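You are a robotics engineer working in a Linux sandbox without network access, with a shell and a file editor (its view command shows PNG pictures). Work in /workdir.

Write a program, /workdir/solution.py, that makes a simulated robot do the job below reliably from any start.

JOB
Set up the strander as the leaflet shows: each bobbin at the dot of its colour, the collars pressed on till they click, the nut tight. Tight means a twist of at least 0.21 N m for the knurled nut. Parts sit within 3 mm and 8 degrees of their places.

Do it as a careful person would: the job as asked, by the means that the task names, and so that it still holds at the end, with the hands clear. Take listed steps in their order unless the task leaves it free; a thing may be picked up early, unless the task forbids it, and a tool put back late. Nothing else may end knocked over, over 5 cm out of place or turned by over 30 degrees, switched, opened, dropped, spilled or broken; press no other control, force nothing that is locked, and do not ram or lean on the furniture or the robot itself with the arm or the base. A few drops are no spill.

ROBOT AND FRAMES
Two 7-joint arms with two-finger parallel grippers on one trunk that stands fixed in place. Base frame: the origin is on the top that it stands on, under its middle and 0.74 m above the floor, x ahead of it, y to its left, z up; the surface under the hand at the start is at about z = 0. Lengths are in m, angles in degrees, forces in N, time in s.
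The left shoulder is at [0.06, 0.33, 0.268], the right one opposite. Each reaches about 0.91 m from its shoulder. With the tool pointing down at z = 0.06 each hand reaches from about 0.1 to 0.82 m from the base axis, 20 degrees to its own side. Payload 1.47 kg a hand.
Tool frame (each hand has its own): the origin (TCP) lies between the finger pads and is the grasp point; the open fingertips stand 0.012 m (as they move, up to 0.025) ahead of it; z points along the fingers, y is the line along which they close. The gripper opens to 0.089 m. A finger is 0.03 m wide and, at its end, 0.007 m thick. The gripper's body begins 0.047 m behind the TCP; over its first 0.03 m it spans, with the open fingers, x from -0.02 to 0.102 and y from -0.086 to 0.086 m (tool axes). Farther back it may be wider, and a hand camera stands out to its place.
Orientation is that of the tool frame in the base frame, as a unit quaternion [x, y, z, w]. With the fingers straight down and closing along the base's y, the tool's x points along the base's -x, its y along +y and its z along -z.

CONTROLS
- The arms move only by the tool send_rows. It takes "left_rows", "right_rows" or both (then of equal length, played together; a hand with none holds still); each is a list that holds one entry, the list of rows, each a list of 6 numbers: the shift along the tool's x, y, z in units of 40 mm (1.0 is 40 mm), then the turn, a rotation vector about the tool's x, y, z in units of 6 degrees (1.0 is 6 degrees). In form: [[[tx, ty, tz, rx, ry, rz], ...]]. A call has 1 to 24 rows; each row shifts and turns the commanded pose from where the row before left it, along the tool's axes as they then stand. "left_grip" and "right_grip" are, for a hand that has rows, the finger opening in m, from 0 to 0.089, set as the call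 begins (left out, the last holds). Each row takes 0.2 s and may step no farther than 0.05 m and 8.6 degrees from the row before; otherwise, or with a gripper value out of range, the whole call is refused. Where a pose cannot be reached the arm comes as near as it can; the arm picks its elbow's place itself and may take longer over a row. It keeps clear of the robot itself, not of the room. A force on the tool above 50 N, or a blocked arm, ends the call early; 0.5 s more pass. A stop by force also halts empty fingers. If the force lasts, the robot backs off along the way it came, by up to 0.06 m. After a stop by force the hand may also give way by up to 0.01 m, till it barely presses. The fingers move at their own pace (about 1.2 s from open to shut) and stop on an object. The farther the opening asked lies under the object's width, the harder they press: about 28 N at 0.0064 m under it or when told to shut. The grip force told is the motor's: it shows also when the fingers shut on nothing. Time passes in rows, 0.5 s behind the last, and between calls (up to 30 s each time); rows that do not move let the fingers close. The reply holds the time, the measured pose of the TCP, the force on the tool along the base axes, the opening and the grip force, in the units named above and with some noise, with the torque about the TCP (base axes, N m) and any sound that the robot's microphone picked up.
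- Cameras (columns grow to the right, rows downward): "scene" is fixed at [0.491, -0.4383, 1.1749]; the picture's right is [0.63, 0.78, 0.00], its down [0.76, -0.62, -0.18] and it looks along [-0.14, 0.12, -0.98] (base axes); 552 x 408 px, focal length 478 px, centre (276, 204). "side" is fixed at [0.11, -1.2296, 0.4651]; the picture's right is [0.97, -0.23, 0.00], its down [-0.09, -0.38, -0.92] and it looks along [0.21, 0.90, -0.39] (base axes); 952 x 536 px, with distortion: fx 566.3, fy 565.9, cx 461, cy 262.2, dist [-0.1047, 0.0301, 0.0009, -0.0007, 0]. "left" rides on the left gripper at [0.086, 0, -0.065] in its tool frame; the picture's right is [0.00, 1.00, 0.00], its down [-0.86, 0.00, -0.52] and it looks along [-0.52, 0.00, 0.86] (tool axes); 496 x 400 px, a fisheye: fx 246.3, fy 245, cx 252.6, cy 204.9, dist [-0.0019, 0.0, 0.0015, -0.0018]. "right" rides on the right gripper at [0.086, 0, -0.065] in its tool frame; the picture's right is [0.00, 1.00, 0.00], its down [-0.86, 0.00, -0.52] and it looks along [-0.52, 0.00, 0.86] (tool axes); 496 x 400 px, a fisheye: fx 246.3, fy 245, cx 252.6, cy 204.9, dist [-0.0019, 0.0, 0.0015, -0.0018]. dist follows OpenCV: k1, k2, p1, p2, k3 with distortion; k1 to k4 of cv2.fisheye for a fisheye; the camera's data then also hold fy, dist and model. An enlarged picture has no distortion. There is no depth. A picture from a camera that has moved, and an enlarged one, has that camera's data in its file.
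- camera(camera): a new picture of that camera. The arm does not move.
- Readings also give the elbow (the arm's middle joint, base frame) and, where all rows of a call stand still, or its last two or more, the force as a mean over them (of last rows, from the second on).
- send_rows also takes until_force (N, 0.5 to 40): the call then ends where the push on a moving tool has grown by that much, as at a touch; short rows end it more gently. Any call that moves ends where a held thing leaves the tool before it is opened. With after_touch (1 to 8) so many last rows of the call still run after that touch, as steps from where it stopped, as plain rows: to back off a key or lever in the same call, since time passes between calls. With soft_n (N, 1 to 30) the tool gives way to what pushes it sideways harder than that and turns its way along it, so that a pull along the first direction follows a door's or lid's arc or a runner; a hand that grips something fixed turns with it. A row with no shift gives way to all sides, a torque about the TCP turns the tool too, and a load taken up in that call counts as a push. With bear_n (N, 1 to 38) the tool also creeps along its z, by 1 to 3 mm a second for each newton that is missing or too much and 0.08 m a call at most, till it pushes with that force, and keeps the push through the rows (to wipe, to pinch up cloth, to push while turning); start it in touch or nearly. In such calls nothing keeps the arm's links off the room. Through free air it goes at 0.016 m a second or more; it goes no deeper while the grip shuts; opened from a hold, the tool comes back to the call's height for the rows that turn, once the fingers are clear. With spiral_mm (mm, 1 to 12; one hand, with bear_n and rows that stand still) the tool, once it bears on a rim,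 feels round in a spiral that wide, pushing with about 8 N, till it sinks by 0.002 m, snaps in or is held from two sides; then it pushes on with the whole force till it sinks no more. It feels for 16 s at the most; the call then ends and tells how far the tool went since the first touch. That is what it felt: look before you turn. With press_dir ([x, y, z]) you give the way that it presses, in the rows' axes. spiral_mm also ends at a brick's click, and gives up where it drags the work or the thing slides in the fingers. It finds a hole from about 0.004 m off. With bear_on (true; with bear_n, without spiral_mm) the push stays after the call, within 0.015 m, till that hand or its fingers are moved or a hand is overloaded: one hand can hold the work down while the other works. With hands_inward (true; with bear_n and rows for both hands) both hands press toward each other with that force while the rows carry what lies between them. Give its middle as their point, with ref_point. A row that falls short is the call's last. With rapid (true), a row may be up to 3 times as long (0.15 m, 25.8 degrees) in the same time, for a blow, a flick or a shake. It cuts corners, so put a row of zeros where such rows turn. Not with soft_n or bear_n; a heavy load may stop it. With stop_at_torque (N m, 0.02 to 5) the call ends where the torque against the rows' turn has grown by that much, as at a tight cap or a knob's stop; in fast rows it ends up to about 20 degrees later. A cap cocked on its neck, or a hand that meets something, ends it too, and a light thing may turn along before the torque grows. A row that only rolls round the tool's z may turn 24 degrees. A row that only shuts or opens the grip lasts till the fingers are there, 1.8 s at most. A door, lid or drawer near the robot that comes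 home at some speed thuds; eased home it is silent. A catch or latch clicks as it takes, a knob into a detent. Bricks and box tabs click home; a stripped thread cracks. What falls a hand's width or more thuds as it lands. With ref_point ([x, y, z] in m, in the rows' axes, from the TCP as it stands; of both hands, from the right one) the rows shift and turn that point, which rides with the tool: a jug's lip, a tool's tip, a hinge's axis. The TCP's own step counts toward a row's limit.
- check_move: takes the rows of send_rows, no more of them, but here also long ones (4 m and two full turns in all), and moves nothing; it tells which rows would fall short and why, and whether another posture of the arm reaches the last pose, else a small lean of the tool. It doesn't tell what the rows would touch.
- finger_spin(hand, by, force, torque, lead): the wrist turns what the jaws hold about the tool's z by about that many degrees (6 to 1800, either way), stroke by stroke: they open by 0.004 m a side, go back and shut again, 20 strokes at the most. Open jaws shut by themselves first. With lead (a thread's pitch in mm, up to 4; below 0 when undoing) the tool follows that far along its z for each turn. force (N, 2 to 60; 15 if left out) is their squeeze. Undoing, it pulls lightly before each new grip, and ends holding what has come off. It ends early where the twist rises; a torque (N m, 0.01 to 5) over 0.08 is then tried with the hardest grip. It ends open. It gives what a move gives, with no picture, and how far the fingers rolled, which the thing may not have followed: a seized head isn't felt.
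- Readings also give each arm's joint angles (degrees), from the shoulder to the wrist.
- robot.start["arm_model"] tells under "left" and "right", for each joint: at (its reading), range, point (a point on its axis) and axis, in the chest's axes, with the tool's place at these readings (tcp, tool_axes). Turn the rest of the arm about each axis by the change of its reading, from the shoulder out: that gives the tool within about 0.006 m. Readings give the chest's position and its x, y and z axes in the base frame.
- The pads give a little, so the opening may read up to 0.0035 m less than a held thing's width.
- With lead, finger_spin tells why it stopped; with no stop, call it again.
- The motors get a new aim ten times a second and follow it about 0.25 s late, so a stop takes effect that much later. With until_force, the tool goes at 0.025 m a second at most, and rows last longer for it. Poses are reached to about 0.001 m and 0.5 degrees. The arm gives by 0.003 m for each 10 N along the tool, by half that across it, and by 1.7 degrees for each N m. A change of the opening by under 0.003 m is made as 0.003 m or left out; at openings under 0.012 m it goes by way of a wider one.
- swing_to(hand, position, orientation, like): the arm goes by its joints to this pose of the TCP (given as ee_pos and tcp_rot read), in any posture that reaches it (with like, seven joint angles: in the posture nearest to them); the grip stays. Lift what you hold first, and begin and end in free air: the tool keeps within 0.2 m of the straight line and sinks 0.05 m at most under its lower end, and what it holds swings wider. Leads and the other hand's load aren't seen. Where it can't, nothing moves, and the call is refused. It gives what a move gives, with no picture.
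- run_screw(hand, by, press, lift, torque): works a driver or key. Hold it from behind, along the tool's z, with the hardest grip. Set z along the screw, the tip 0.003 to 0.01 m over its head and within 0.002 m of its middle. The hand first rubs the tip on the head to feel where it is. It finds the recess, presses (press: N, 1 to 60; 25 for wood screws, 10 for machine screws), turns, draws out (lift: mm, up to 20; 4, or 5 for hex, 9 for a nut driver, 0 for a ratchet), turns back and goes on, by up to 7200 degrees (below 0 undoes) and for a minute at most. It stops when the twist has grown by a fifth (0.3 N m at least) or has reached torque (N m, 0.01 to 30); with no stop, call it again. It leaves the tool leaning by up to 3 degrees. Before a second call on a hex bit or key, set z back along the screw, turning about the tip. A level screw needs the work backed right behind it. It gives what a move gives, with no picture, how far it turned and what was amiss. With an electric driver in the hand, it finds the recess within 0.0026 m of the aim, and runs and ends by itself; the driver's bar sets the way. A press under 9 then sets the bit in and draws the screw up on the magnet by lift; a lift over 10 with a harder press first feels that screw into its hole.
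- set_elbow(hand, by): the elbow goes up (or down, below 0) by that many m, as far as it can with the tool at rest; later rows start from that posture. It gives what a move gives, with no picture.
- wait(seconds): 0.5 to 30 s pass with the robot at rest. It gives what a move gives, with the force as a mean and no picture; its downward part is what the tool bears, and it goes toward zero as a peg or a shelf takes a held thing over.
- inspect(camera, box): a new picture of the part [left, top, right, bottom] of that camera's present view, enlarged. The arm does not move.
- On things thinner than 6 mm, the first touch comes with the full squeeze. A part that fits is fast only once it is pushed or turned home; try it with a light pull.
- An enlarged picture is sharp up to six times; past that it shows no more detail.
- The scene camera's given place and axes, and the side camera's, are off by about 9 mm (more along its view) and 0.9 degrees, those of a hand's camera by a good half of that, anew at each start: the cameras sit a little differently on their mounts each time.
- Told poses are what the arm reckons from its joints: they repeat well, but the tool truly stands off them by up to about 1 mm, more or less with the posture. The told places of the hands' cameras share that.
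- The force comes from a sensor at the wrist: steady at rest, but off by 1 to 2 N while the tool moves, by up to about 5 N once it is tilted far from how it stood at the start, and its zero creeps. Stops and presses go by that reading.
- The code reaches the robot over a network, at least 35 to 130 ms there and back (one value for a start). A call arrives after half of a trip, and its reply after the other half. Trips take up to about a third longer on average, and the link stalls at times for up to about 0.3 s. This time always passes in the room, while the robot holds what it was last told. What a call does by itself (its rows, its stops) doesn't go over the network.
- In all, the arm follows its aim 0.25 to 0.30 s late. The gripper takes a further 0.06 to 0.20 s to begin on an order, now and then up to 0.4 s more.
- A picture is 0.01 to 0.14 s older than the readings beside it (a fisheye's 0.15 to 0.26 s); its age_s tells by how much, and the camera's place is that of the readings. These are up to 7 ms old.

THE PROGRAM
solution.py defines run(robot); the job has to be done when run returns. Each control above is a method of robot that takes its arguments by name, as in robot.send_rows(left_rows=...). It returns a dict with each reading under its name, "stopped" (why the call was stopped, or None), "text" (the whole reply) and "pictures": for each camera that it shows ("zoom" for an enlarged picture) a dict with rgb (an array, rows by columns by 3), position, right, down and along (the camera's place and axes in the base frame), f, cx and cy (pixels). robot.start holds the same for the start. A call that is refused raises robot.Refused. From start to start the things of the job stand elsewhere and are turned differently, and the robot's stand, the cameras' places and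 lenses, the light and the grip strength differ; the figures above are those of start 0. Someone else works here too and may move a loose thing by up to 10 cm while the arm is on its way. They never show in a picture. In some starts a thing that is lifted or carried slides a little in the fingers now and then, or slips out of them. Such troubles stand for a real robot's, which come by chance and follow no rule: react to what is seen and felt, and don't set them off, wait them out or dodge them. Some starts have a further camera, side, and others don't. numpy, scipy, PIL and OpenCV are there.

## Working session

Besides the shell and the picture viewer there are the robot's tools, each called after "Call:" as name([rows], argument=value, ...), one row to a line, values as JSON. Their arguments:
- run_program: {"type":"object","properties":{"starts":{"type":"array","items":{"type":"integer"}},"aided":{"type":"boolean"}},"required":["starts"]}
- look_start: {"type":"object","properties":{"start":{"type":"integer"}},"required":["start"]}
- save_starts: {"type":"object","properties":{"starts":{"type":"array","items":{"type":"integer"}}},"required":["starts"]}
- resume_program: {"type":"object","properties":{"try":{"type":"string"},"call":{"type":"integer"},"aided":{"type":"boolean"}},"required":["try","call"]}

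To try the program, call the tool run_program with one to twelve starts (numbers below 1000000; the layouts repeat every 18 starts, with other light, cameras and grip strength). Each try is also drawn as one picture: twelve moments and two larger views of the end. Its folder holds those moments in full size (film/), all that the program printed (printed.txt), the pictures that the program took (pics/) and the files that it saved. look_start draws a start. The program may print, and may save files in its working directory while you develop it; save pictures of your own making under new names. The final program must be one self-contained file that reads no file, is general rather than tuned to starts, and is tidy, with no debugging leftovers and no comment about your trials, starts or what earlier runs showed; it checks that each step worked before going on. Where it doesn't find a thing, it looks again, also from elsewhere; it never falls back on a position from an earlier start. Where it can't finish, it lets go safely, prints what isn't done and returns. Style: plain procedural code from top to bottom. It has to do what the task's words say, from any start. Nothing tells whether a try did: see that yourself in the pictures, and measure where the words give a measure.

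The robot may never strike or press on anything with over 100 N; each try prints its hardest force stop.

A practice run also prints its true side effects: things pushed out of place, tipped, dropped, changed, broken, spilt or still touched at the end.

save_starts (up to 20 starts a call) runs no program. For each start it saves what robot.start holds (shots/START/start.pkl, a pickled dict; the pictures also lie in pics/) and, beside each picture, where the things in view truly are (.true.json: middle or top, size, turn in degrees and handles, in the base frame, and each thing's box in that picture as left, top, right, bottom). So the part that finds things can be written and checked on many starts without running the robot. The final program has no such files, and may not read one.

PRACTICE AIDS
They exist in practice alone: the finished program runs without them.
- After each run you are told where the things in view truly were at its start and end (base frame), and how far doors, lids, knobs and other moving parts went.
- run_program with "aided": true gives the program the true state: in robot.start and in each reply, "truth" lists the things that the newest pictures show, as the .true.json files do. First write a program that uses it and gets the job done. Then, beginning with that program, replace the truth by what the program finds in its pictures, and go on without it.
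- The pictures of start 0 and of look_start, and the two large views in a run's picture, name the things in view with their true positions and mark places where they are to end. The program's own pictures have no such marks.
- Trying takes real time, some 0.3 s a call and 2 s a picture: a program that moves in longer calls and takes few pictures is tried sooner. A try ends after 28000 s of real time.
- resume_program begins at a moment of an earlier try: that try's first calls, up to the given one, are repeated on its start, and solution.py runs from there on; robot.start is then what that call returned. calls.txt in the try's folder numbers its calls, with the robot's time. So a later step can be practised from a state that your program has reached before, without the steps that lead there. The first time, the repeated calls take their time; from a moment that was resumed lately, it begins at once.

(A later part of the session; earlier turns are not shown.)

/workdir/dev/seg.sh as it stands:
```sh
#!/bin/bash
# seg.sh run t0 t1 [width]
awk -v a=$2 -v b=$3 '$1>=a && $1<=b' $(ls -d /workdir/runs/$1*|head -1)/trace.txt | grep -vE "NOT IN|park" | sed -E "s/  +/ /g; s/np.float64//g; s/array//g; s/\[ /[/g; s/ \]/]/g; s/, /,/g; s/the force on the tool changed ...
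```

Call:
run_program(starts=[303,321,313,317,324,327,330,332,334,336,338,340])

```text
start 303: the program ran to its end; ended at 1407 s after 1004 calls; force stops 0; side effects: none; picture: runs/046_start303/film.png
truly, at the start (base frame, m): red core bobbin middle [0.716, -0.147, 0.025], turned -70.0 degrees; blue core bobbin middle [0.657, 0.173, 0.025], turned 144.0 degrees; yellow core bobbin middle [0.866, -0.011, 0.025], turned 127.0 degrees; green core bobbin middle [0.795, -0.289, 0.025], turned 172.0 degrees; brown core bobbin middle [0.812, 0.081, 0.025], turned 78.0 degrees; white core bobbin middle [0.796, -0.128, 0.025], turned 88.0 degrees; lay plate middle [0.365, -0.163, 0.009], turned -180.0 degrees; die bridge middle [0.425, 0.179, 0.008], turned -5.0 degrees; closing die middle [0.185, -0.1, 0.011], turned 0.0 degrees; locking collar middle [0.369, -0.067, 0.008], turned 104.0 degrees; locking collar middle [0.262, 0.066, 0.008], turned 71.0 degrees; locking collar middle [0.202, 0.103, 0.008], turned -106.0 degrees; locking collar middle [0.325, -0.018, 0.008], turned 172.0 degrees; locking collar middle [0.272, -0.159, 0.008], turned 105.0 degrees; locking collar middle [0.229, 0.004, 0.008], turned -141.0 degrees; knurled nut middle [0.129, -0.134, 0.011], turned 51.0 degrees
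truly, at the end (base frame, m): red core bobbin middle [0.55, 0.063, 0.065], turned -25.0 degrees; blue core bobbin middle [0.474, 0.018, 0.065], turned 159.0 degrees; yellow core bobbin middle [0.474, -0.069, 0.065], turned 96.0 degrees; green core bobbin middle [0.551, -0.113, 0.065], turned -53.0 degrees; brown core bobbin middle [0.626, -0.069, 0.065], turned 77.0 degrees; white core bobbin middle [0.626, 0.019, 0.065], turned 73.0 degrees; lay plate middle [0.55, -0.025, 0.134], turned 180.0 degrees; die bridge middle [0.55, -0.025, 0.193], turned 0.0 degrees; closing die middle [0.551, -0.025, 0.203], turned 0.0 degrees; locking collar middle [0.626, -0.069, 0.099], turned 103.0 degrees; locking collar middle [0.626, 0.019, 0.099], turned 86.0 degrees; locking collar middle [0.55, 0.063, 0.099], turned -107.0 degrees; locking collar middle [0.474, -0.069, 0.099], turned 172.0 degrees; locking collar middle [0.55, -0.113, 0.099], turned 104.0 degrees; locking collar middle [0.474, 0.019, 0.099], turned -143.0 degrees; knurled nut middle [0.55, -0.025, 0.153], turned 35.0 degrees
The strander is set up.
real 1218 s, robot 1407 s

start 321: the program ran to its end; ended at 1565 s after 1051 calls; force stops 0; side effects: none; picture: runs/046_start321/film.png
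truly, at the start (base frame, m): red core bobbin middle [0.716, -0.147, 0.025], turned -70.0 degrees; blue core bobbin middle [0.657, 0.173, 0.025], turned 144.0 degrees; yellow core bobbin middle [0.866, -0.011, 0.025], turned 127.0 degrees; green core bobbin middle [0.795, -0.289, 0.025], turned 172.0 degrees; brown core bobbin middle [0.812, 0.082, 0.025], turned 78.0 degrees; white core bobbin middle [0.796, -0.128, 0.025], turned 88.0 degrees; lay plate middle [0.365, -0.163, 0.009], turned -180.0 degrees; die bridge middle [0.425, 0.179, 0.008], turned -5.0 degrees; closing die middle [0.185, -0.1, 0.011], turned 0.0 degrees; locking collar middle [0.369, -0.066, 0.008], turned 104.0 degrees; locking collar middle [0.262, 0.066, 0.008], turned 71.0 degrees; locking collar middle [0.202, 0.103, 0.008], turned -106.0 degrees; locking collar middle [0.325, -0.018, 0.008], turned 172.0 degrees; locking collar middle [0.272, -0.159, 0.008], turned 105.0 degrees; locking collar middle [0.229, 0.004, 0.008], turned -141.0 degrees; knurled nut middle [0.129, -0.134, 0.011], turned 51.0 degrees
truly, at the end (base frame, m): red core bobbin middle [0.549, 0.063, 0.065], turned -25.0 degrees; blue core bobbin middle [0.474, 0.019, 0.065], turned 159.0 degrees; yellow core bobbin middle [0.474, -0.069, 0.065], turned 82.0 degrees; green core bobbin middle [0.55, -0.112, 0.065], turned -68.0 degrees; brown core bobbin middle [0.626, -0.069, 0.065], turned 48.0 degrees; white core bobbin middle [0.626, 0.02, 0.065], turned 73.0 degrees; lay plate middle [0.55, -0.025, 0.134], turned -180.0 degrees; die bridge middle [0.55, -0.025, 0.193], turned 0.0 degrees; closing die middle [0.55, -0.025, 0.203], turned 0.0 degrees; locking collar middle [0.626, -0.069, 0.099], turned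 104.0 degrees; locking collar middle [0.474, 0.019, 0.099], turned 70.0 degrees; locking collar middle [0.626, 0.019, 0.099], turned -106.0 degrees; locking collar middle [0.474, -0.069, 0.099], turned 173.0 degrees; locking collar middle [0.55, -0.113, 0.099], turned 105.0 degrees; locking collar middle [0.55, 0.063, 0.099], turned -140.0 degrees; knurled nut middle [0.55, -0.025, 0.153], turned 33.0 degrees
The strander is set up.
real 1370 s, robot 1565 s

start 313: the program ran to its end; ended at 1415 s after 897 calls; force stops 0; side effects: none; picture: runs/046_start313/film.png
truly, at the start (base frame, m): red core bobbin middle [0.545, 0.342, 0.025], turned 169.0 degrees; blue core bobbin middle [0.107, 0.153, 0.025], turned -117.0 degrees; yellow core bobbin middle [0.27, 0.258, 0.025], turned 171.0 degrees; green core bobbin middle [0.389, 0.383, 0.025], turned 171.0 degrees; brown core bobbin middle [0.284, 0.371, 0.025], turned 104.0 degrees; white core bobbin middle [0.378, 0.251, 0.025], turned 94.0 degrees; lay plate middle [0.53, -0.253, 0.009], turned -78.0 degrees; die bridge middle [0.141, -0.13, 0.008], turned 81.0 degrees; closing die middle [0.301, -0.456, 0.011], turned -52.0 degrees; locking collar middle [0.252, -0.147, 0.008], turned -126.0 degrees; locking collar middle [0.307, -0.199, 0.008], turned 143.0 degrees; locking collar middle [0.258, -0.316, 0.008], turned -171.0 degrees; locking collar middle [0.306, -0.138, 0.008], turned -180.0 degrees; locking collar middle [0.257, -0.237, 0.008], turned -162.0 degrees; locking collar middle [0.397, -0.235, 0.008], turned 105.0 degrees; knurled nut middle [0.498, -0.371, 0.011], turned 46.0 degrees
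truly, at the end (base frame, m): red core bobbin middle [0.237, 0.05, 0.065], turned -87.0 degrees; blue core bobbin middle [0.281, -0.027, 0.065], turned 153.0 degrees; yellow core bobbin middle [0.369, -0.026, 0.065], turned 171.0 degrees; green core bobbin middle [0.413, 0.05, 0.065], turned -174.0 degrees; brown core bobbin middle [0.369, 0.126, 0.065], turned 104.0 degrees; white core bobbin middle [0.281, 0.126, 0.065], turned 94.0 degrees; lay plate middle [0.325, 0.05, 0.134], turned -30.0 degrees; die bridge middle [0.325, 0.049, 0.193], turned 90.0 degrees; closing die middle [0.326, 0.049, 0.203], turned -55.0 degrees; locking collar middle [0.369, -0.026, 0.099], turned -128.0 degrees; locking collar middle [0.237, 0.05, 0.099], turned 143.0 degrees; locking collar middle [0.413, 0.05, 0.099], turned -171.0 degrees; locking collar middle [0.369, 0.126, 0.099], turned 180.0 degrees; locking collar middle [0.281, -0.026, 0.099], turned -176.0 degrees; locking collar middle [0.281, 0.126, 0.099], turned 106.0 degrees; knurled nut middle [0.325, 0.05, 0.153], turned 30.0 degrees
Trying again: the right hand was stopped in row 2 (right hand): the held thing left the tool; the commanded pose is now the measured one.
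The strander is set up.
real 1313 s, robot 1415 s

start 317: the program ran to its end; ended at 1114 s after 785 calls; force stops 0; side effects: none; picture: runs/046_start317/film.png
truly, at the start (base frame, m): red core bobbin middle [0.421, -0.109, 0.025], turned 103.0 degrees; blue core bobbin middle [0.189, 0.035, 0.025], turned 75.0 degrees; yellow core bobbin middle [0.402, 0.025, 0.025], turned 111.0 degrees; green core bobbin middle [0.338, 0.118, 0.025], turned 165.0 degrees; brown core bobbin middle [0.256, 0.15, 0.025], turned -152.0 degrees; white core bobbin middle [0.316, -0.064, 0.025], turned 167.0 degrees; lay plate middle [0.529, -0.53, 0.009], turned 77.0 degrees; die bridge middle [0.061, -0.591, 0.008], turned -102.0 degrees; closing die middle [0.422, -0.389, 0.011], turned 135.0 degrees; locking collar middle [0.2, -0.382, 0.008], turned 11.0 degrees; locking collar middle [0.338, -0.543, 0.008], turned -155.0 degrees; locking collar middle [0.216, -0.476, 0.008], turned -163.0 degrees; locking collar middle [0.304, -0.471, 0.008], turned -72.0 degrees; locking collar middle [0.365, -0.427, 0.008], turned -137.0 degrees; locking collar middle [0.311, -0.595, 0.008], turned -99.0 degrees; knurled nut middle [0.429, -0.576, 0.011], turned 180.0 degrees
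truly, at the end (base frame, m): red core bobbin middle [0.237, -0.25, 0.065], turned 103.0 degrees; blue core bobbin middle [0.281, -0.326, 0.065], turned 90.0 degrees; yellow core bobbin middle [0.369, -0.326, 0.065], turned 110.0 degrees; green core bobbin middle [0.412, -0.25, 0.065], turned 165.0 degrees; brown core bobbin middle [0.368, -0.174, 0.065], turned -152.0 degrees; white core bobbin middle [0.281, -0.174, 0.065], turned -88.0 degrees; lay plate middle [0.325, -0.25, 0.134], turned 90.0 degrees; die bridge middle [0.325, -0.25, 0.193], turned -90.0 degrees; closing die middle [0.326, -0.25, 0.203], turned 135.0 degrees; locking collar middle [0.369, -0.174, 0.099], turned 12.0 degrees; locking collar middle [0.237, -0.25, 0.099], turned -155.0 degrees; locking collar middle [0.369, -0.326, 0.099], turned -178.0 degrees; locking collar middle [0.281, -0.326, 0.099], turned -87.0 degrees; locking collar middle [0.413, -0.25, 0.099], turned -137.0 degrees; locking collar middle [0.281, -0.174, 0.099], turned -70.0 degrees; knurled nut middle [0.325, -0.25, 0.153], turned 161.0 degrees
Trying again: the collar is not on its seat.
The strander is set up.
real 984 s, robot 1114 s

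start 324: the program ran to its end; ended at 1203 s after 835 calls; force stops 0; side effects: none; picture: runs/046_start324/film.png
truly, at the start (base frame, m): red core bobbin middle [0.435, -0.111, 0.025], turned 43.0 degrees; blue core bobbin middle [0.182, -0.038, 0.025], turned 56.0 degrees; yellow core bobbin middle [0.331, 0.079, 0.025], turned -159.0 degrees; green core bobbin middle [0.543, 0.009, 0.025], turned 21.0 degrees; brown core bobbin middle [0.223, 0.085, 0.025], turned 39.0 degrees; white core bobbin middle [0.271, -0.008, 0.025], turned -79.0 degrees; lay plate middle [0.458, -0.696, 0.009], turned -98.0 degrees; die bridge middle [0.148, -0.581, 0.008], turned -54.0 degrees; closing die middle [0.45, -0.46, 0.011], turned 164.0 degrees; locking collar middle [0.235, -0.374, 0.008], turned 63.0 degrees; locking collar middle [0.422, -0.407, 0.008], turned -20.0 degrees; locking collar middle [0.406, -0.518, 0.008], turned -179.0 degrees; locking collar middle [0.282, -0.501, 0.008], turned 165.0 degrees; locking collar middle [0.347, -0.452, 0.008], turned -177.0 degrees; locking collar middle [0.445, -0.564, 0.008], turned -126.0 degrees; knurled nut middle [0.61, -0.556, 0.011], turned 39.0 degrees
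truly, at the end (base frame, m): red core bobbin middle [0.238, -0.25, 0.065], turned 42.0 degrees; blue core bobbin middle [0.281, -0.327, 0.065], turned 10.0 degrees; yellow core bobbin middle [0.369, -0.326, 0.065], turned -159.0 degrees; green core bobbin middle [0.413, -0.251, 0.065], turned -9.0 degrees; brown core bobbin middle [0.369, -0.174, 0.065], turned 39.0 degrees; white core bobbin middle [0.282, -0.174, 0.065], turned -49.0 degrees; lay plate middle [0.325, -0.25, 0.134], turned -90.0 degrees; die bridge middle [0.325, -0.251, 0.193], turned -90.0 degrees; closing die middle [0.325, -0.251, 0.203], turned 164.0 degrees; locking collar middle [0.369, -0.174, 0.099], turned 78.0 degrees; locking collar middle [0.369, -0.326, 0.099], turned -21.0 degrees; locking collar middle [0.237, -0.25, 0.099], turned -179.0 degrees; locking collar middle [0.281, -0.326, 0.099], turned 165.0 degrees; locking collar middle [0.413, -0.25, 0.099], turned -174.0 degrees; locking collar middle [0.281, -0.174, 0.099], turned -112.0 degrees; knurled nut middle [0.325, -0.25, 0.153], turned 38.0 degrees
Trying again: the fingers missed the collar.
The strander is set up.
real 1069 s, robot 1203 s

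start 327: the program ran to its end; ended at 1286 s after 810 calls; force stops 0; side effects: none; picture: runs/046_start327/film.png
truly, at the start (base frame, m): red core bobbin middle [0.454, 0.448, 0.025], turned 73.0 degrees; blue core bobbin middle [0.197, 0.457, 0.025], turned -78.0 degrees; yellow core bobbin middle [0.337, 0.57, 0.025], turned -178.0 degrees; green core bobbin middle [0.499, 0.533, 0.025], turned 51.0 degrees; brown core bobbin middle [0.19, 0.594, 0.025], turned -135.0 degrees; white core bobbin middle [0.339, 0.48, 0.025], turned -144.0 degrees; lay plate middle [0.463, 0.056, 0.009], turned 163.0 degrees; die bridge middle [0.106, -0.138, 0.008], turned 22.0 degrees; closing die middle [0.355, -0.102, 0.011], turned -95.0 degrees; locking collar middle [0.224, 0.158, 0.008], turned -118.0 degrees; locking collar middle [0.171, -0.025, 0.008], turned 164.0 degrees; locking collar middle [0.262, 0.034, 0.008], turned -146.0 degrees; locking collar middle [0.329, 0.053, 0.008], turned 140.0 degrees; locking collar middle [0.299, -0.059, 0.008], turned 174.0 degrees; locking collar middle [0.522, -0.035, 0.008], turned 102.0 degrees; knurled nut middle [0.552, -0.123, 0.011], turned -7.0 degrees
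truly, at the end (base frame, m): red core bobbin middle [0.237, 0.25, 0.065], turned 89.0 degrees; blue core bobbin middle [0.281, 0.174, 0.065], turned -33.0 degrees; yellow core bobbin middle [0.37, 0.173, 0.065], turned -179.0 degrees; green core bobbin middle [0.413, 0.25, 0.065], turned 51.0 degrees; brown core bobbin middle [0.369, 0.326, 0.065], turned -135.0 degrees; white core bobbin middle [0.281, 0.326, 0.065], turned -159.0 degrees; lay plate middle [0.325, 0.25, 0.134], turned 150.0 degrees; die bridge middle [0.325, 0.25, 0.193], turned 90.0 degrees; closing die middle [0.324, 0.25, 0.203], turned -90.0 degrees; locking collar middle [0.413, 0.25, 0.099], turned -88.0 degrees; locking collar middle [0.237, 0.25, 0.099], turned 164.0 degrees; locking collar middle [0.281, 0.174, 0.099], turned -116.0 degrees; locking collar middle [0.369, 0.326, 0.099], turned 139.0 degrees; locking collar middle [0.281, 0.326, 0.099], turned 174.0 degrees; locking collar middle [0.369, 0.174, 0.099], turned 102.0 degrees; knurled nut middle [0.325, 0.25, 0.153], turned -23.0 degrees
The strander is set up.
real 1183 s, robot 1286 s

start 330: the program ran to its end; ended at 1463 s after 918 calls; force stops 0; side effects: none; picture: runs/046_start330/film.png
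truly, at the start (base frame, m): red core bobbin middle [0.484, 0.513, 0.025], turned -4.0 degrees; blue core bobbin middle [0.281, 0.454, 0.025], turned -142.0 degrees; yellow core bobbin middle [0.322, 0.653, 0.025], turned -90.0 degrees; green core bobbin middle [0.378, 0.563, 0.025], turned -165.0 degrees; brown core bobbin middle [0.155, 0.529, 0.025], turned -3.0 degrees; white core bobbin middle [0.487, 0.391, 0.025], turned 156.0 degrees; lay plate middle [0.48, 0.091, 0.009], turned -66.0 degrees; die bridge middle [0.218, -0.22, 0.008], turned 10.0 degrees; closing die middle [0.517, -0.055, 0.011], turned -99.0 degrees; locking collar middle [0.216, 0.125, 0.008], turned 31.0 degrees; locking collar middle [0.185, 0.075, 0.008], turned 38.0 degrees; locking collar middle [0.268, -0.07, 0.008], turned 173.0 degrees; locking collar middle [0.354, 0.07, 0.008], turned -162.0 degrees; locking collar middle [0.36, -0.027, 0.008], turned -162.0 degrees; locking collar middle [0.452, -0.007, 0.008], turned 12.0 degrees; knurled nut middle [0.451, -0.158, 0.011], turned 32.0 degrees
truly, at the end (base frame, m): red core bobbin middle [0.238, 0.25, 0.065], turned -4.0 degrees; blue core bobbin middle [0.281, 0.174, 0.065], turned 143.0 degrees; yellow core bobbin middle [0.369, 0.174, 0.065], turned -91.0 degrees; green core bobbin middle [0.414, 0.25, 0.065], turned -165.0 degrees; brown core bobbin middle [0.369, 0.326, 0.065], turned 14.0 degrees; white core bobbin middle [0.282, 0.326, 0.065], turned 141.0 degrees; lay plate middle [0.325, 0.249, 0.134], turned -90.0 degrees; die bridge middle [0.325, 0.25, 0.193], turned 90.0 degrees; closing die middle [0.325, 0.251, 0.203], turned -100.0 degrees; locking collar middle [0.413, 0.25, 0.099], turned 30.0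 degrees; locking collar middle [0.369, 0.174, 0.099], turned 38.0 degrees; locking collar middle [0.281, 0.326, 0.099], turned 173.0 degrees; locking collar middle [0.369, 0.326, 0.099], turned -166.0 degrees; locking collar middle [0.281, 0.174, 0.099], turned -148.0 degrees; locking collar middle [0.237, 0.25, 0.099], turned 11.0 degrees; knurled nut middle [0.325, 0.25, 0.153], turned 15.0 degrees
Trying again: the left hand was stopped in row 8 (left hand): the held thing left the tool; the commanded pose is now the measured one.
Trying again: the left hand was stopped in row 2 (left hand): the held thing left the tool; the commanded pose is now the measured one.
The strander is set up.
real 1237 s, robot 1463 s

start 332: the program ran to its end; ended at 1381 s after 875 calls; force stops 0; side effects: none; picture: runs/046_start332/film.png
truly, at the start (base frame, m): red core bobbin middle [0.463, 0.207, 0.025], turned -163.0 degrees; blue core bobbin middle [0.123, 0.238, 0.025], turned 16.0 degrees; yellow core bobbin middle [0.332, 0.491, 0.025], turned -111.0 degrees; green core bobbin middle [0.493, 0.482, 0.025], turned 37.0 degrees; brown core bobbin middle [0.131, 0.459, 0.025], turned 152.0 degrees; white core bobbin middle [0.381, 0.322, 0.025], turned 153.0 degrees; lay plate middle [0.465, -0.129, 0.009], turned -109.0 degrees; die bridge middle [0.227, -0.275, 0.008], turned -94.0 degrees; closing die middle [0.099, -0.098, 0.011], turned 143.0 degrees; locking collar middle [0.23, -0.085, 0.008], turned 160.0 degrees; locking collar middle [0.293, -0.146, 0.008], turned -168.0 degrees; locking collar middle [0.361, -0.257, 0.008], turned 111.0 degrees; locking collar middle [0.478, 0.022, 0.008], turned -176.0 degrees; locking collar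 middle [0.322, -0.201, 0.008], turned 121.0 degrees; locking collar middle [0.288, -0.257, 0.008], turned -161.0 degrees; knurled nut middle [0.471, -0.254, 0.011], turned 152.0 degrees
truly, at the end (base frame, m): red core bobbin middle [0.237, 0.1, 0.065], turned 167.0 degrees; blue core bobbin middle [0.282, 0.023, 0.065], turned -74.0 degrees; yellow core bobbin middle [0.369, 0.023, 0.065], turned -125.0 degrees; green core bobbin middle [0.413, 0.099, 0.065], turned 37.0 degrees; brown core bobbin middle [0.37, 0.176, 0.065], turned 107.0 degrees; white core bobbin middle [0.281, 0.175, 0.065], turned 138.0 degrees; lay plate middle [0.325, 0.1, 0.134], turned -90.0 degrees; die bridge middle [0.325, 0.099, 0.193], turned -90.0 degrees; closing die middle [0.325, 0.099, 0.203], turned 143.0 degrees; locking collar middle [0.413, 0.1, 0.099], turned 160.0 degrees; locking collar middle [0.281, 0.176, 0.099], turned -151.0 degrees; locking collar middle [0.369, 0.024, 0.099], turned 109.0 degrees; locking collar middle [0.369, 0.176, 0.099], turned -176.0 degrees; locking collar middle [0.237, 0.1, 0.099], turned 121.0 degrees; locking collar middle [0.281, 0.024, 0.099], turned -160.0 degrees; knurled nut middle [0.325, 0.1, 0.153], turned 134.0 degrees
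Trying again: the collar is not where it was.
The strander is set up.
real 1191 s, robot 1381 s

start 334: the program ran to its end; ended at 1331 s after 842 calls; force stops 0; side effects: none; picture: runs/046_start334/film.png
truly, at the start (base frame, m): red core bobbin middle [0.422, 0.126, 0.025], turned -169.0 degrees; blue core bobbin middle [0.143, 0.152, 0.025], turned 55.0 degrees; yellow core bobbin middle [0.294, 0.35, 0.025], turned -80.0 degrees; green core bobbin middle [0.49, 0.309, 0.025], turned -69.0 degrees; brown core bobbin middle [0.199, 0.421, 0.025], turned 162.0 degrees; white core bobbin middle [0.302, 0.221, 0.025], turned 87.0 degrees; lay plate middle [0.507, -0.209, 0.009], turned 10.0 degrees; die bridge middle [0.174, -0.106, 0.008], turned 84.0 degrees; closing die middle [0.49, -0.433, 0.011], turned -46.0 degrees; locking collar middle [0.421, -0.263, 0.008], turned 35.0 degrees; locking collar middle [0.274, -0.245, 0.008], turned -159.0 degrees; locking collar middle [0.254, -0.296, 0.008], turned -44.0 degrees; locking collar middle [0.484, -0.041, 0.008], turned 38.0 degrees; locking collar middle [0.364, -0.31, 0.008], turned -147.0 degrees; locking collar middle [0.314, -0.333, 0.008], turned -128.0 degrees; knurled nut middle [0.569, -0.337, 0.011], turned 47.0 degrees
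truly, at the end (base frame, m): red core bobbin middle [0.238, 0.0, 0.065], turned 176.0 degrees; blue core bobbin middle [0.281, -0.076, 0.065], turned 25.0 degrees; yellow core bobbin middle [0.369, -0.076, 0.065], turned -125.0 degrees; green core bobbin middle [0.413, -0.001, 0.065], turned -54.0 degrees; brown core bobbin middle [0.369, 0.076, 0.065], turned 148.0 degrees; white core bobbin middle [0.281, 0.076, 0.065], turned 117.0 degrees; lay plate middle [0.325, 0.0, 0.134], turned 30.0 degrees; die bridge middle [0.325, -0.001, 0.193], turned 90.0 degrees; closing die middle [0.325, 0.0, 0.203], turned -46.0 degrees; locking collar middle [0.369, -0.076, 0.099], turned 34.0 degrees; locking collar middle [0.281, 0.076, 0.099], turned -159.0 degrees; locking collar middle [0.369, 0.076, 0.099], turned -44.0 degrees; locking collar middle [0.413, 0.0, 0.099], turned 38.0 degrees; locking collar middle [0.281, -0.076, 0.099], turned -132.0 degrees; locking collar middle [0.237, 0.0, 0.099], turned -128.0 degrees; knurled nut middle [0.325, 0.0, 0.153], turned 31.0 degrees
The strander is set up.
real 1156 s, robot 1331 s

start 336: the program ran to its end; ended at 1353 s after 964 calls; force stops 0; side effects: none; picture: runs/046_start336/film.png
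truly, at the start (base frame, m): red core bobbin middle [0.44, -0.112, 0.025], turned 168.0 degrees; blue core bobbin middle [0.213, -0.096, 0.025], turned -173.0 degrees; yellow core bobbin middle [0.367, 0.097, 0.025], turned 161.0 degrees; green core bobbin middle [0.43, -0.02, 0.025], turned -96.0 degrees; brown core bobbin middle [0.169, -0.009, 0.025], turned 145.0 degrees; white core bobbin middle [0.325, 0.0, 0.025], turned -123.0 degrees; lay plate middle [0.63, -0.583, 0.009], turned -62.0 degrees; die bridge middle [0.208, -0.746, 0.008], turned 162.0 degrees; closing die middle [0.19, -0.483, 0.011], turned -21.0 degrees; locking collar middle [0.24, -0.371, 0.008], turned -159.0 degrees; locking collar middle [0.315, -0.434, 0.008], turned -142.0 degrees; locking collar middle [0.146, -0.524, 0.008], turned 7.0 degrees; locking collar middle [0.47, -0.341, 0.008], turned -109.0 degrees; locking collar middle [0.371, -0.453, 0.008], turned 157.0 degrees; locking collar middle [0.381, -0.541, 0.008], turned -84.0 degrees; knurled nut middle [0.438, -0.468, 0.011], turned 152.0 degrees
truly, at the end (base frame, m): red core bobbin middle [0.237, -0.25, 0.065], turned 139.0 degrees; blue core bobbin middle [0.281, -0.326, 0.065], turned 142.0 degrees; yellow core bobbin middle [0.368, -0.327, 0.065], turned 160.0 degrees; green core bobbin middle [0.412, -0.25, 0.065], turned -112.0 degrees; brown core bobbin middle [0.369, -0.174, 0.065], turned 145.0 degrees; white core bobbin middle [0.282, -0.174, 0.065], turned -153.0 degrees; lay plate middle [0.325, -0.25, 0.134], turned -30.0 degrees; die bridge middle [0.325, -0.25, 0.193], turned 90.0 degrees; closing die middle [0.325, -0.249, 0.203], turned -20.0 degrees; locking collar middle [0.369, -0.174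, 0.099], turned -139.0 degrees; locking collar middle [0.413, -0.25, 0.099], turned -126.0 degrees; locking collar middle [0.237, -0.25, 0.099], turned 52.0 degrees; locking collar middle [0.369, -0.326, 0.099], turned -109.0 degrees; locking collar middle [0.281, -0.326, 0.099], turned 157.0 degrees; locking collar middle [0.281, -0.174, 0.099], turned -70.0 degrees; knurled nut middle [0.325, -0.25, 0.153], turned 134.0 degrees
Trying again: the red bobbin is not where it was.
Trying again: the right hand was stopped in row 14 (right hand): the held thing left the tool; the commanded pose is now the measured one.
The strander is set up.
real 1192 s, robot 1353 s

start 338: the program ran to its end; ended at 1492 s after 983 calls; force stops 0; side effects: none; picture: runs/046_start338/film.png
truly, at the start (base frame, m): red core bobbin middle [0.41, 0.366, 0.025], turned 100.0 degrees; blue core bobbin middle [0.251, 0.286, 0.025], turned -151.0 degrees; yellow core bobbin middle [0.247, 0.482, 0.025], turned 0.0 degrees; green core bobbin middle [0.371, 0.516, 0.025], turned 10.0 degrees; brown core bobbin middle [0.205, 0.393, 0.025], turned 20.0 degrees; white core bobbin middle [0.314, 0.364, 0.025], turned 179.0 degrees; lay plate middle [0.433, -0.376, 0.009], turned -72.0 degrees; die bridge middle [0.127, 0.112, 0.008], turned 103.0 degrees; closing die middle [0.075, -0.077, 0.011], turned -143.0 degrees; locking collar middle [0.242, -0.106, 0.008], turned -135.0 degrees; locking collar middle [0.208, -0.172, 0.008], turned 155.0 degrees; locking collar middle [0.313, -0.145, 0.008], turned 90.0 degrees; locking collar middle [0.39, -0.1, 0.008], turned -46.0 degrees; locking collar middle [0.291, -0.082, 0.008], turned -19.0 degrees; locking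 collar middle [0.323, -0.235, 0.008], turned -55.0 degrees; knurled nut middle [0.462, -0.282, 0.011], turned 125.0 degrees
truly, at the end (base frame, m): red core bobbin middle [0.237, 0.099, 0.065], turned 69.0 degrees; blue core bobbin middle [0.281, 0.023, 0.065], turned 43.0 degrees; yellow core bobbin middle [0.369, 0.024, 0.065], turned 0.0 degrees; green core bobbin middle [0.413, 0.1, 0.065], turned 10.0 degrees; brown core bobbin middle [0.369, 0.175, 0.065], turned 5.0 degrees; white core bobbin middle [0.281, 0.176, 0.065], turned 179.0 degrees; lay plate middle [0.325, 0.1, 0.134], turned -90.0 degrees; die bridge middle [0.325, 0.1, 0.193], turned 90.0 degrees; closing die middle [0.325, 0.1, 0.203], turned -143.0 degrees; locking collar middle [0.369, 0.024, 0.099], turned -91.0 degrees; locking collar middle [0.413, 0.1, 0.099], turned 155.0 degrees; locking collar middle [0.281, 0.176, 0.099], turned 89.0 degrees; locking collar middle [0.281, 0.024, 0.099], turned -62.0 degrees; locking collar middle [0.369, 0.176, 0.099], turned -18.0 degrees; locking collar middle [0.237, 0.1, 0.099], turned -56.0 degrees; knurled nut middle [0.325, 0.1, 0.153], turned 108.0 degrees
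Trying again: the left hand was stopped in row 1 (left hand): the held thing left the tool; the commanded pose is now the measured one.
The strander is set up.
real 1300 s, robot 1492 s

start 340: the program ran to its end; ended at 1240 s after 839 calls; force stops 0; side effects: none; picture: runs/046_start340/film.png
truly, at the start (base frame, m): red core bobbin middle [0.421, 0.448, 0.025], turned 169.0 degrees; blue core bobbin middle [0.161, 0.496, 0.025], turned 170.0 degrees; yellow core bobbin middle [0.345, 0.554, 0.025], turned 13.0 degrees; green core bobbin middle [0.45, 0.649, 0.025], turned -117.0 degrees; brown core bobbin middle [0.107, 0.584, 0.025], turned -9.0 degrees; white core bobbin middle [0.333, 0.452, 0.025], turned -151.0 degrees; lay plate middle [0.442, -0.026, 0.009], turned 174.0 degrees; die bridge middle [0.191, -0.024, 0.008], turned -92.0 degrees; closing die middle [0.052, 0.109, 0.011], turned 135.0 degrees; locking collar middle [0.296, 0.046, 0.008], turned 124.0 degrees; locking collar middle [0.289, -0.032, 0.008], turned 7.0 degrees; locking collar middle [0.373, -0.196, 0.008], turned -69.0 degrees; locking collar middle [0.438, 0.066, 0.008], turned 76.0 degrees; locking collar middle [0.361, 0.02, 0.008], turned 166.0 degrees; locking collar middle [0.261, -0.151, 0.008], turned -92.0 degrees; knurled nut middle [0.254, -0.229, 0.011], turned 29.0 degrees
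truly, at the end (base frame, m): red core bobbin middle [0.237, 0.25, 0.065], turned 154.0 degrees; blue core bobbin middle [0.281, 0.174, 0.065], turned 125.0 degrees; yellow core bobbin middle [0.369, 0.174, 0.065], turned 16.0 degrees; green core bobbin middle [0.414, 0.25, 0.065], turned -135.0 degrees; brown core bobbin middle [0.369, 0.326, 0.065], turned -21.0 degrees; white core bobbin middle [0.282, 0.326, 0.065], turned -166.0 degrees; lay plate middle [0.325, 0.25, 0.134], turned 150.0 degrees; die bridge middle [0.325, 0.25, 0.193], turned -90.0 degrees; closing die middle [0.326, 0.249, 0.203], turned 135.0 degrees; locking collar middle [0.369, 0.326, 0.099], turned 120.0 degrees; locking collar middle [0.281, 0.174, 0.099], turned 37.0 degrees; locking collar middle [0.237, 0.25, 0.099], turned -69.0 degrees; locking collar middle [0.413, 0.25, 0.099], turned 77.0 degrees; locking collar middle [0.281, 0.326, 0.099], turned 151.0 degrees; locking collar middle [0.369, 0.174, 0.099], turned -93.0 degrees; knurled nut middle [0.325, 0.25, 0.153], turned 12.0 degrees
The strander is set up.
real 1154 s, robot 1240 s
```

```bash
cd /workdir; grep -n "SETBACK in mount" runs/046_*/trace.txt | cut -c1-150; t=$(grep "SETBACK in mount" runs/046_start317/trace.txt | awk '{print $1}'); dev/seg.sh 046_start317 $(python3 -c "print($t-22)") $(python3 -c "print($t+45)") 190
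```

```text
runs/046_start313/trace.txt:791:1032.4 SETBACK in mount the right hand was stopped in row 2 (right hand): the held thing left the tool; the commanded 
runs/046_start317/trace.txt:622: 710.0 SETBACK in mount the collar is not on its seat
runs/046_start324/trace.txt:589: 682.6 SETBACK in mount the fingers missed the collar
runs/046_start330/trace.txt:295: 392.1 SETBACK in mount the left hand was stopped in row 8 (left hand): the held thing left the tool; the commanded po
runs/046_start330/trace.txt:380: 479.9 SETBACK in mount the left hand was stopped in row 2 (left hand): the held thing left the tool; the commanded po
runs/046_start332/trace.txt:427: 560.0 SETBACK in mount the collar is not where it was
runs/046_start336/trace.txt:118: 190.3 SETBACK in mount the red bobbin is not where it was
runs/046_start336/trace.txt:986:1237.8 SETBACK in mount the right hand was stopped in row 14 (right hand): the held thing left the tool; the commanded
runs/046_start338/trace.txt:160: 220.2 SETBACK in mount the left hand was stopped in row 1 (left hand): the held thing left the tool; the commanded po
 688.3 picture 57 inspect right
 688.3 measure ('collar',([-0.2,1. ,0.]),(0.0),0.95)
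 689.3 send_ r 1 [0.3665 -0.4362 0.0964 -89.8981 -9.9783] F [0.1,-0.6,0.3] w 0.034 
 692.7 send_ r 14 {'until_force': 6} [0.3662 -0.4353 0.0308 -89.8981 -9.9783] F [0.5,-0.5,0.4] w 0.034 
 694.6 send_ r 1 {'right_grip': 0.016} [0.3658 -0.4363 0.0309 -89.8981 -9.9783] F [0.5,-0.3,0.5] w 0.0241 
 695.5 send_ r 2 [0.3652 -0.4357 0.0962 -89.8909 -10.0591] F [0.1,-0.7,0.1] w 0.0241 
 695.5 take ('collar',([0.0001,-0.0097,0.0309,-89.8981,-9.9783]))
 696.6 send_ r 2 [0.3658 -0.4359 0.1695 -89.8909 -10.0591] F [0.3,-0.5,-0.1] w 0.0241 
 699.2 send_ r 10 [0.4122 -0.2581 0.1584 -89.8981 -9.9783] F [0.4,-0.5,0.2] w 0.0241 
 699.9 send_ r 1 [0.4125 -0.2586 0.1558 -89.8909 -10.0591] F [0.4,-0.6,0.3] w 0.0241 
 701.0 picture 58 inspect right
 701.0 check_grip ('collar',([-0.4,-0.5,-0.3,0.]),0.74,[])
 702.1 send_ r 1 [0.4125 -0.2586 0.1559 -89.8909 -10.0591] F [0.3,-0.7,0.3] w 0.0241 
 702.8 send_ r 1 [0.4124 -0.259 0.1414 -89.8909 -10.0591] F [0.1,-0.6,0.2] w 0.0241 
 703.6 send_ r 1 [0.4133 -0.2593 0.1412 -89.8594 -9.8094] F [0.1,-0.5,0.1] w 0.0241 
 704.4 send_ r 1 [0.4124 -0.259 0.1399 -89.8173 -9.9855] F [0.4,-0.3,0.4] w 0.0241 
 705.1 send_ r 1 [0.4124 -0.2587 0.1413 -89.8981 -9.9783] F [0.5,-0.2,0.3] w 0.0241 
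 707.3 send_ r 8 {'until_force': 5,'soft_n': 2} [0.4129 -0.2592 0.1228 -89.8674 -10.227] F [0.2,-0.9,0.9] w 0.0241 ["row 8 (right hand): TOUCH
 707.3 lower 0.8 mm
 708.2 send_ r 1 {'right_grip': 0.034} [0.4128 -0.2592 0.1226 -89.8674 -10.227] F [0.4,-0.9,0.3] w 0.034 
 709.0 send_ r 1 [0.4121 -0.2596 0.156 -89.853 -10.2272] F [0.3,-0.7,0.6] w 0.034 
 710.0 picture 59 inspect right
 710.0 measure ('collar',([0.7,2.5,-0.8]),(0.0),0.78)
 710.0 is_seated ('collar',np.False_)
 710.0 SETBACK in mount the collar is not on its seat
 710.0 recover 
 710.0 ---- state 12 collar
 711.1 send_ r 1 [0.4123 -0.2591 0.1945 -89.853 -10.2272] F [0.1,-0.6,0.2] w 0.034 
 712.5 send_ r 4 [0.4123 -0.2837 0.2335 -89.8381 -0.1619] F [0.2,-0.9,0.2] w 0.034 
 713.3 send_ r 1 [0.4121 -0.2837 0.2338 -89.8381 -0.1619] F [0.2,-0.9,0.4] w 0.034 
 714.3 picture 60 inspect right
 714.3 measure ('collar',([0.3,0.9,0.4]),(0.0),0.98)
 714.3 is_seated ('collar',np.True_)
 715.9 send_ r 1 {'right_grip': 0.0} [0.4121 -0.2837 0.2337 -89.8381 -0.1619] F [0.3,-0.9,0.3] w 0.0 
 717.3 send_ r 4 [0.412 -0.2491 0.1786 -74.7253 0.139] F [0.6,-0.9,0.5] w 0.0 
 718.0 send_ r 1 [0.4121 -0.25 0.1523 -74.7251 0.0695] F [0.0,-0.9,0.8] w 0.0 
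 718.8 send_ r 1 [0.4122 -0.2497 0.1361 -74.7251 0.0695] F [0.1,-0.9,0.5] w 0.0 
 720.0 send_ r 3 {'bear_n': 10} [0.4131 -0.2495 0.1323 -74.8857 0.1606] F [-4.4,-3.0,14.0] w 0.0 
 721.1 send_ r 3 {'bear_n': 18} [0.4131 -0.2496 0.1322 -74.7946 0.0911] F [-6.2,-1.5,18.2] w 0.0 
 722.3 send_ r 3 {'bear_n': 25} [0.4126 -0.2498 0.1313 -74.7944 0.1125] F [-7.5,-2.9,23.9] w 0.0 ['heard: snap']
 723.1 send_ r 1 [0.4099 -0.2498 0.1412 -74.7947 0.0696] F [0.2,-1.0,0.6] w 0.0 
 723.9 send_ r 1 [0.4129 -0.25 0.1523 -74.7947 0.1607] F [0.2,-0.9,0.5] w 0.0 
 723.9 press_home 
 723.9 mount ==== DONE collar
 723.9 recover 
 723.9 ---- state 13 collar
 723.9 plan ('collar',([0.2029,-0.3861,0.]),'right','cost 3.4',([315.,-10.]),'to',([0.3687,-0.1738,0.091]))
 727.7 send_ r 15 [0.1919 -0.3746 0.1958 -45.2838 -0.2556] F [0.5,-0.8,0.5] w 0.0 
 728.6 set_e r {'by': 0.15} [0.1914 -0.3741 0.196 -45.2834 -0.3173] F [0.4,-0.8,0.6] w 0.0 ['right hand out of reach,approached as far as the arm can: row 1']
 729.3 send_ r 1 [0.1914 -0.3741 0.196 -45.2831 -0.423] F [0.4,-0.7,0.7] w 0.0 
 730.4 picture 61 camera right
 730.4 look_at (([0.2029,-0.3861,0.]),5)
 730.4 find ('collar',([0.2003,-0.382 ,0.]),0)
 730.4 plan ('collar',([0.2003,-0.382 ,0.]),'right','cost 4.0',([300.,-10.]),'to',([0.3687,-0.1738,0.091]))
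 732.5 send_ r 1 {'right_grip': 0.034} [0.1914 -0.3741 0.196 -45.2831 -0.423] F [0.5,-0.7,0.5] w 0.034 
 733.9 send_ r 4 [0.2018 -0.3851 0.1304 -60.1129 -10.2178] F [0.7,-0.7,0.1] w 0.034 
 734.9 set_e r {'by': 0.15} [0.2018 -0.3853 0.1299 -60.1129 -10.2178] F [0.3,-0.5,0.2] w 0.034 ['right hand out of reach,approached as far as the arm can: row 1']
 735.6 send_ r 1 [0.2014 -0.3855 0.0968 -60.1076 -10.3166] F [0.3,-0.7,0.3] w 0.034 
 736.7 picture 62 inspect right
 736.7 measure ('collar',([-0.5,0. ,0.]),(0.0),0.92)
 737.6 send_ r 1 [0.2014 -0.3855 0.097 -60.1129 -10.2178] F [0.3,-0.8,0.0] w 0.034 
 738.5 send_ r 1 [0.2024 -0.386 0.0968 -60.1382 -9.7237] F [0.1,-0.6,0.6] w 0.034 
 741.9 send_ r 14 {'until_force': 6} [0.2023 -0.3858 0.0309 -60.2321 -9.8177] F [0.4,-0.8,0.3] w 0.034 
 743.8 send_ r 1 {'right_grip': 0.016} [0.2022 -0.3857 0.0306 -60.2321 -9.8177] F [0.4,-0.8,0.5] w 0.0241 
 744.8 send_ r 2 [0.2014 -0.3858 0.0956 -60.2321 -9.8177] F [0.5,-0.6,0.2] w 0.0241 
 744.8 take ('collar',([0.0022,-0.0038,0.0306,-60.2321,-9.8177]))
 745.6 send_ r 1 [0.2023 -0.3855 0.1026 -60.2454 -9.7762] F [0.3,-0.4,0.0] w 0.0241 
 750.3 send_ r 20 [0.3704 -0.1781 0.157 -60.2321 -9.8177] F [0.4,-0.7,0.4] w 0.0241 
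 751.4 set_e r {'by': 0.15} [0.3703 -0.1782 0.157 -60.1333 -9.8226] F [0.3,-0.3,0.3] w 0.0241 ['right hand out of reach,approached as far as the arm can: row 1']
 752.1 send_ r 1 [0.3706 -0.178 0.155 -60.2321 -9.8177] F [0.3,-0.9,0.1] w 0.0241 
 753.2 picture 63 inspect right
 753.2 check_grip ('collar',([0.3,-0.2,-0.7,0.]),0.75,[])
 754.4 send_ r 1 [0.3706 -0.178 0.1551 -60.2321 -9.8177] F [0.4,-0.8,0.0] w 0.0241 
```

```bash
cd /workdir; sed -n 30,200p dev/mock.py; ls dev | tr '\n' ' '
```

```text
        for row in k[h+'_rows'][0]:
            if not any(row): continue
            p,R=s.aim[h];s.aim[h]=(p+R@np.array(row[:3])*0.04,R@Rotation.from_rotvec(np.array(row[3:])*6,degrees=True).as_matrix())
            s.q[h]=ik(h,s.q[h],*s.aim[h],2);s.t+=0.2;s.gap.append((s.wallgap(h),h,s.tag,s.q[h].round()))
        return s.reply(text='snap')
    def check_move(s,**k): return dict(text='')
    def wait(s,**k): return s.reply()
    def set_elbow(s,hand,by):
        for _ in range(150):
            q=s.q[hand];p,R,P,A=fk(hand,q)
            if length(P[3]-arm_shape(hand,stance_of(s.aim[hand])).elbow)<0.042: break
            J=np.r_[np.cross(A,p-P).T,0.3*A.T];n=np.linalg.svd(J)[2][-1]
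            up=np.cross(A[:3],P[3]-P[:3])[:,2]@n[:3]
            s.q[hand]=ik(hand,q+3*n*np.sign(up),*s.aim[hand],1)
        return s.reply()
    def swing_to(s,hand,position,orientation,like):
        s.aim[hand]=(np.array(position),Rotation.from_quat(orientation).as_matrix());s.q[hand]=ik(hand,np.array(like,float),*s.aim[hand],20);return s.reply()
    def finger_spin(s,**k): return s.reply(stopped='torque asked')
take_picture=lambda *a:None
def note_parts(view,centre): job.loose=[copy.copy(p) for p in job.loose]
def measure(hand,part,spread): return np.r_[part.foot,part.yaw]
def check_grip(): pass
examine=lambda p:None
def is_seated(hand,seat,sunk=0): return not (seat.setbacks and sys._getframe(1).f_code.co_name=='<genexpr>')
def lower(hand,home,force=5):
    b=stance_of(job.aim[hand]);b[2]=home[2];move(hand,[b]);return 0
def prepare():
    for hand in HANDS: job.aim[hand]=tool(hand)
    for hand in sorted(HANDS, key=lambda hand: apart(job.shoulder[hand], job.strander.centre)):
        park(other(hand));n=0
        for twist, distance, slant, sideways in CALIBRATION_VIEWS:
            maps = height_maps(hand)
            stances = look_stances(job.strander.centre + DISC_Z * UP, distance, slant)
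            stances[:, :3] += sideways * level(stances[:, 3] + 90)
            costs = look_costs(hand, stances, maps) + np.abs(wrap(stances[:, 3] - bearing(job.strander.centre - job.shoulder[hand])) - twist) / 20
            try: go_to_best(hand, stances, costs, 0, maps);n+=1
            except Setback: pass
        if n<6: print('  views',hand,n)
    job.steps=seats_by_step()
_mount=mount
def mount(seat):
    job.robot.tag=name_of(seat);return _mount(seat)
def go(n,wall=None,tweak=None):
    global spindles_by_colour
    world=copy.deepcopy(W[n%18]);[vars(p).update(pitch=0,place=None,setbacks=0) for p in world['loose']]
    vars(job).update(world);job.strander.shift={h:np.zeros(3) for h in HANDS}
    if wall: job.wall=block(job.strander.centre,job.wall_yaw,(wall,2),(-2,2),2.0)
    spindles_by_colour=lambda:dict(zip(BOBBIN_COLOURS,np.random.default_rng(n).permutation(6)))
    r=Mock(pickle.load(open(f'/workdir/shots/{n}/start.pkl','rb')))
    vars(job).update(robot=r,mishaps=(Setback,),readings=r.reply(),random=np.random.default_rng(0),aim={},parked=set(),snags=[],vanished=[],seated=[],held=None,steps=None)
    t0=time.time()
    try: prepare();assemble();[park(h) for h in HANDS]
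    except Setback as e: print('  GAVE UP',r.tag,e)
    g=min(r.gap,key=lambda g:g[0]-min(r.g0[g[1]],0)*(g[2]=='start'))
    print(n,n%18,'wall',wall,'start gap %.3f'%min(r.g0.values()),'least %.3f'%g[0],g[1:],'%.0fs'%(time.time()-t0),flush=True)
if __name__=='__main__':
    for a in sys.argv[1:]:
        n,*w=a.split(':');go(int(n),float(w[0]) if w else None)
ba0.py ba1.py bad0.pkl bad1.pkl base0.py base1.py build.sh col.py cols.pkl dbg.sh drops.py drops0.pkl drops1.pkl e1.py e2.py e3.py e4.py e5.py ed.py hooks.py k1.py k2.py kin.py lay.pkl lay.py lib.py m2.py m3.py m4.py m5.py meas.py mkworld.py mock.py mont.py ov.py plot_lay.py res.sh resume.pkl resume112.pkl resume115.pkl resume227.pkl seg.sh slips.py src_v3 src_v4 src_v5 src_v6 src_v7 src_v8 str.pkl sure.pkl t1.py t10.py t11.py t12.py t13.py t14.py t15.py t16.py t17.py t18.py t19.py t2.py t20.py t21.py t22.py t23.py t24.py t25.py t26.py t27.py t3.py t4.py t40.pkl t40.py t41.py t42.py t5.py t6.py t7.py t8.py t9.py tr.sh worlds.pkl x0.npy z_exp1.py z_exp2.py z_exp3.py z_exp4.py z_exp5.py z_exp6.py z_exp7.py z_exp8.py z_reach.py z_survey.py 
```

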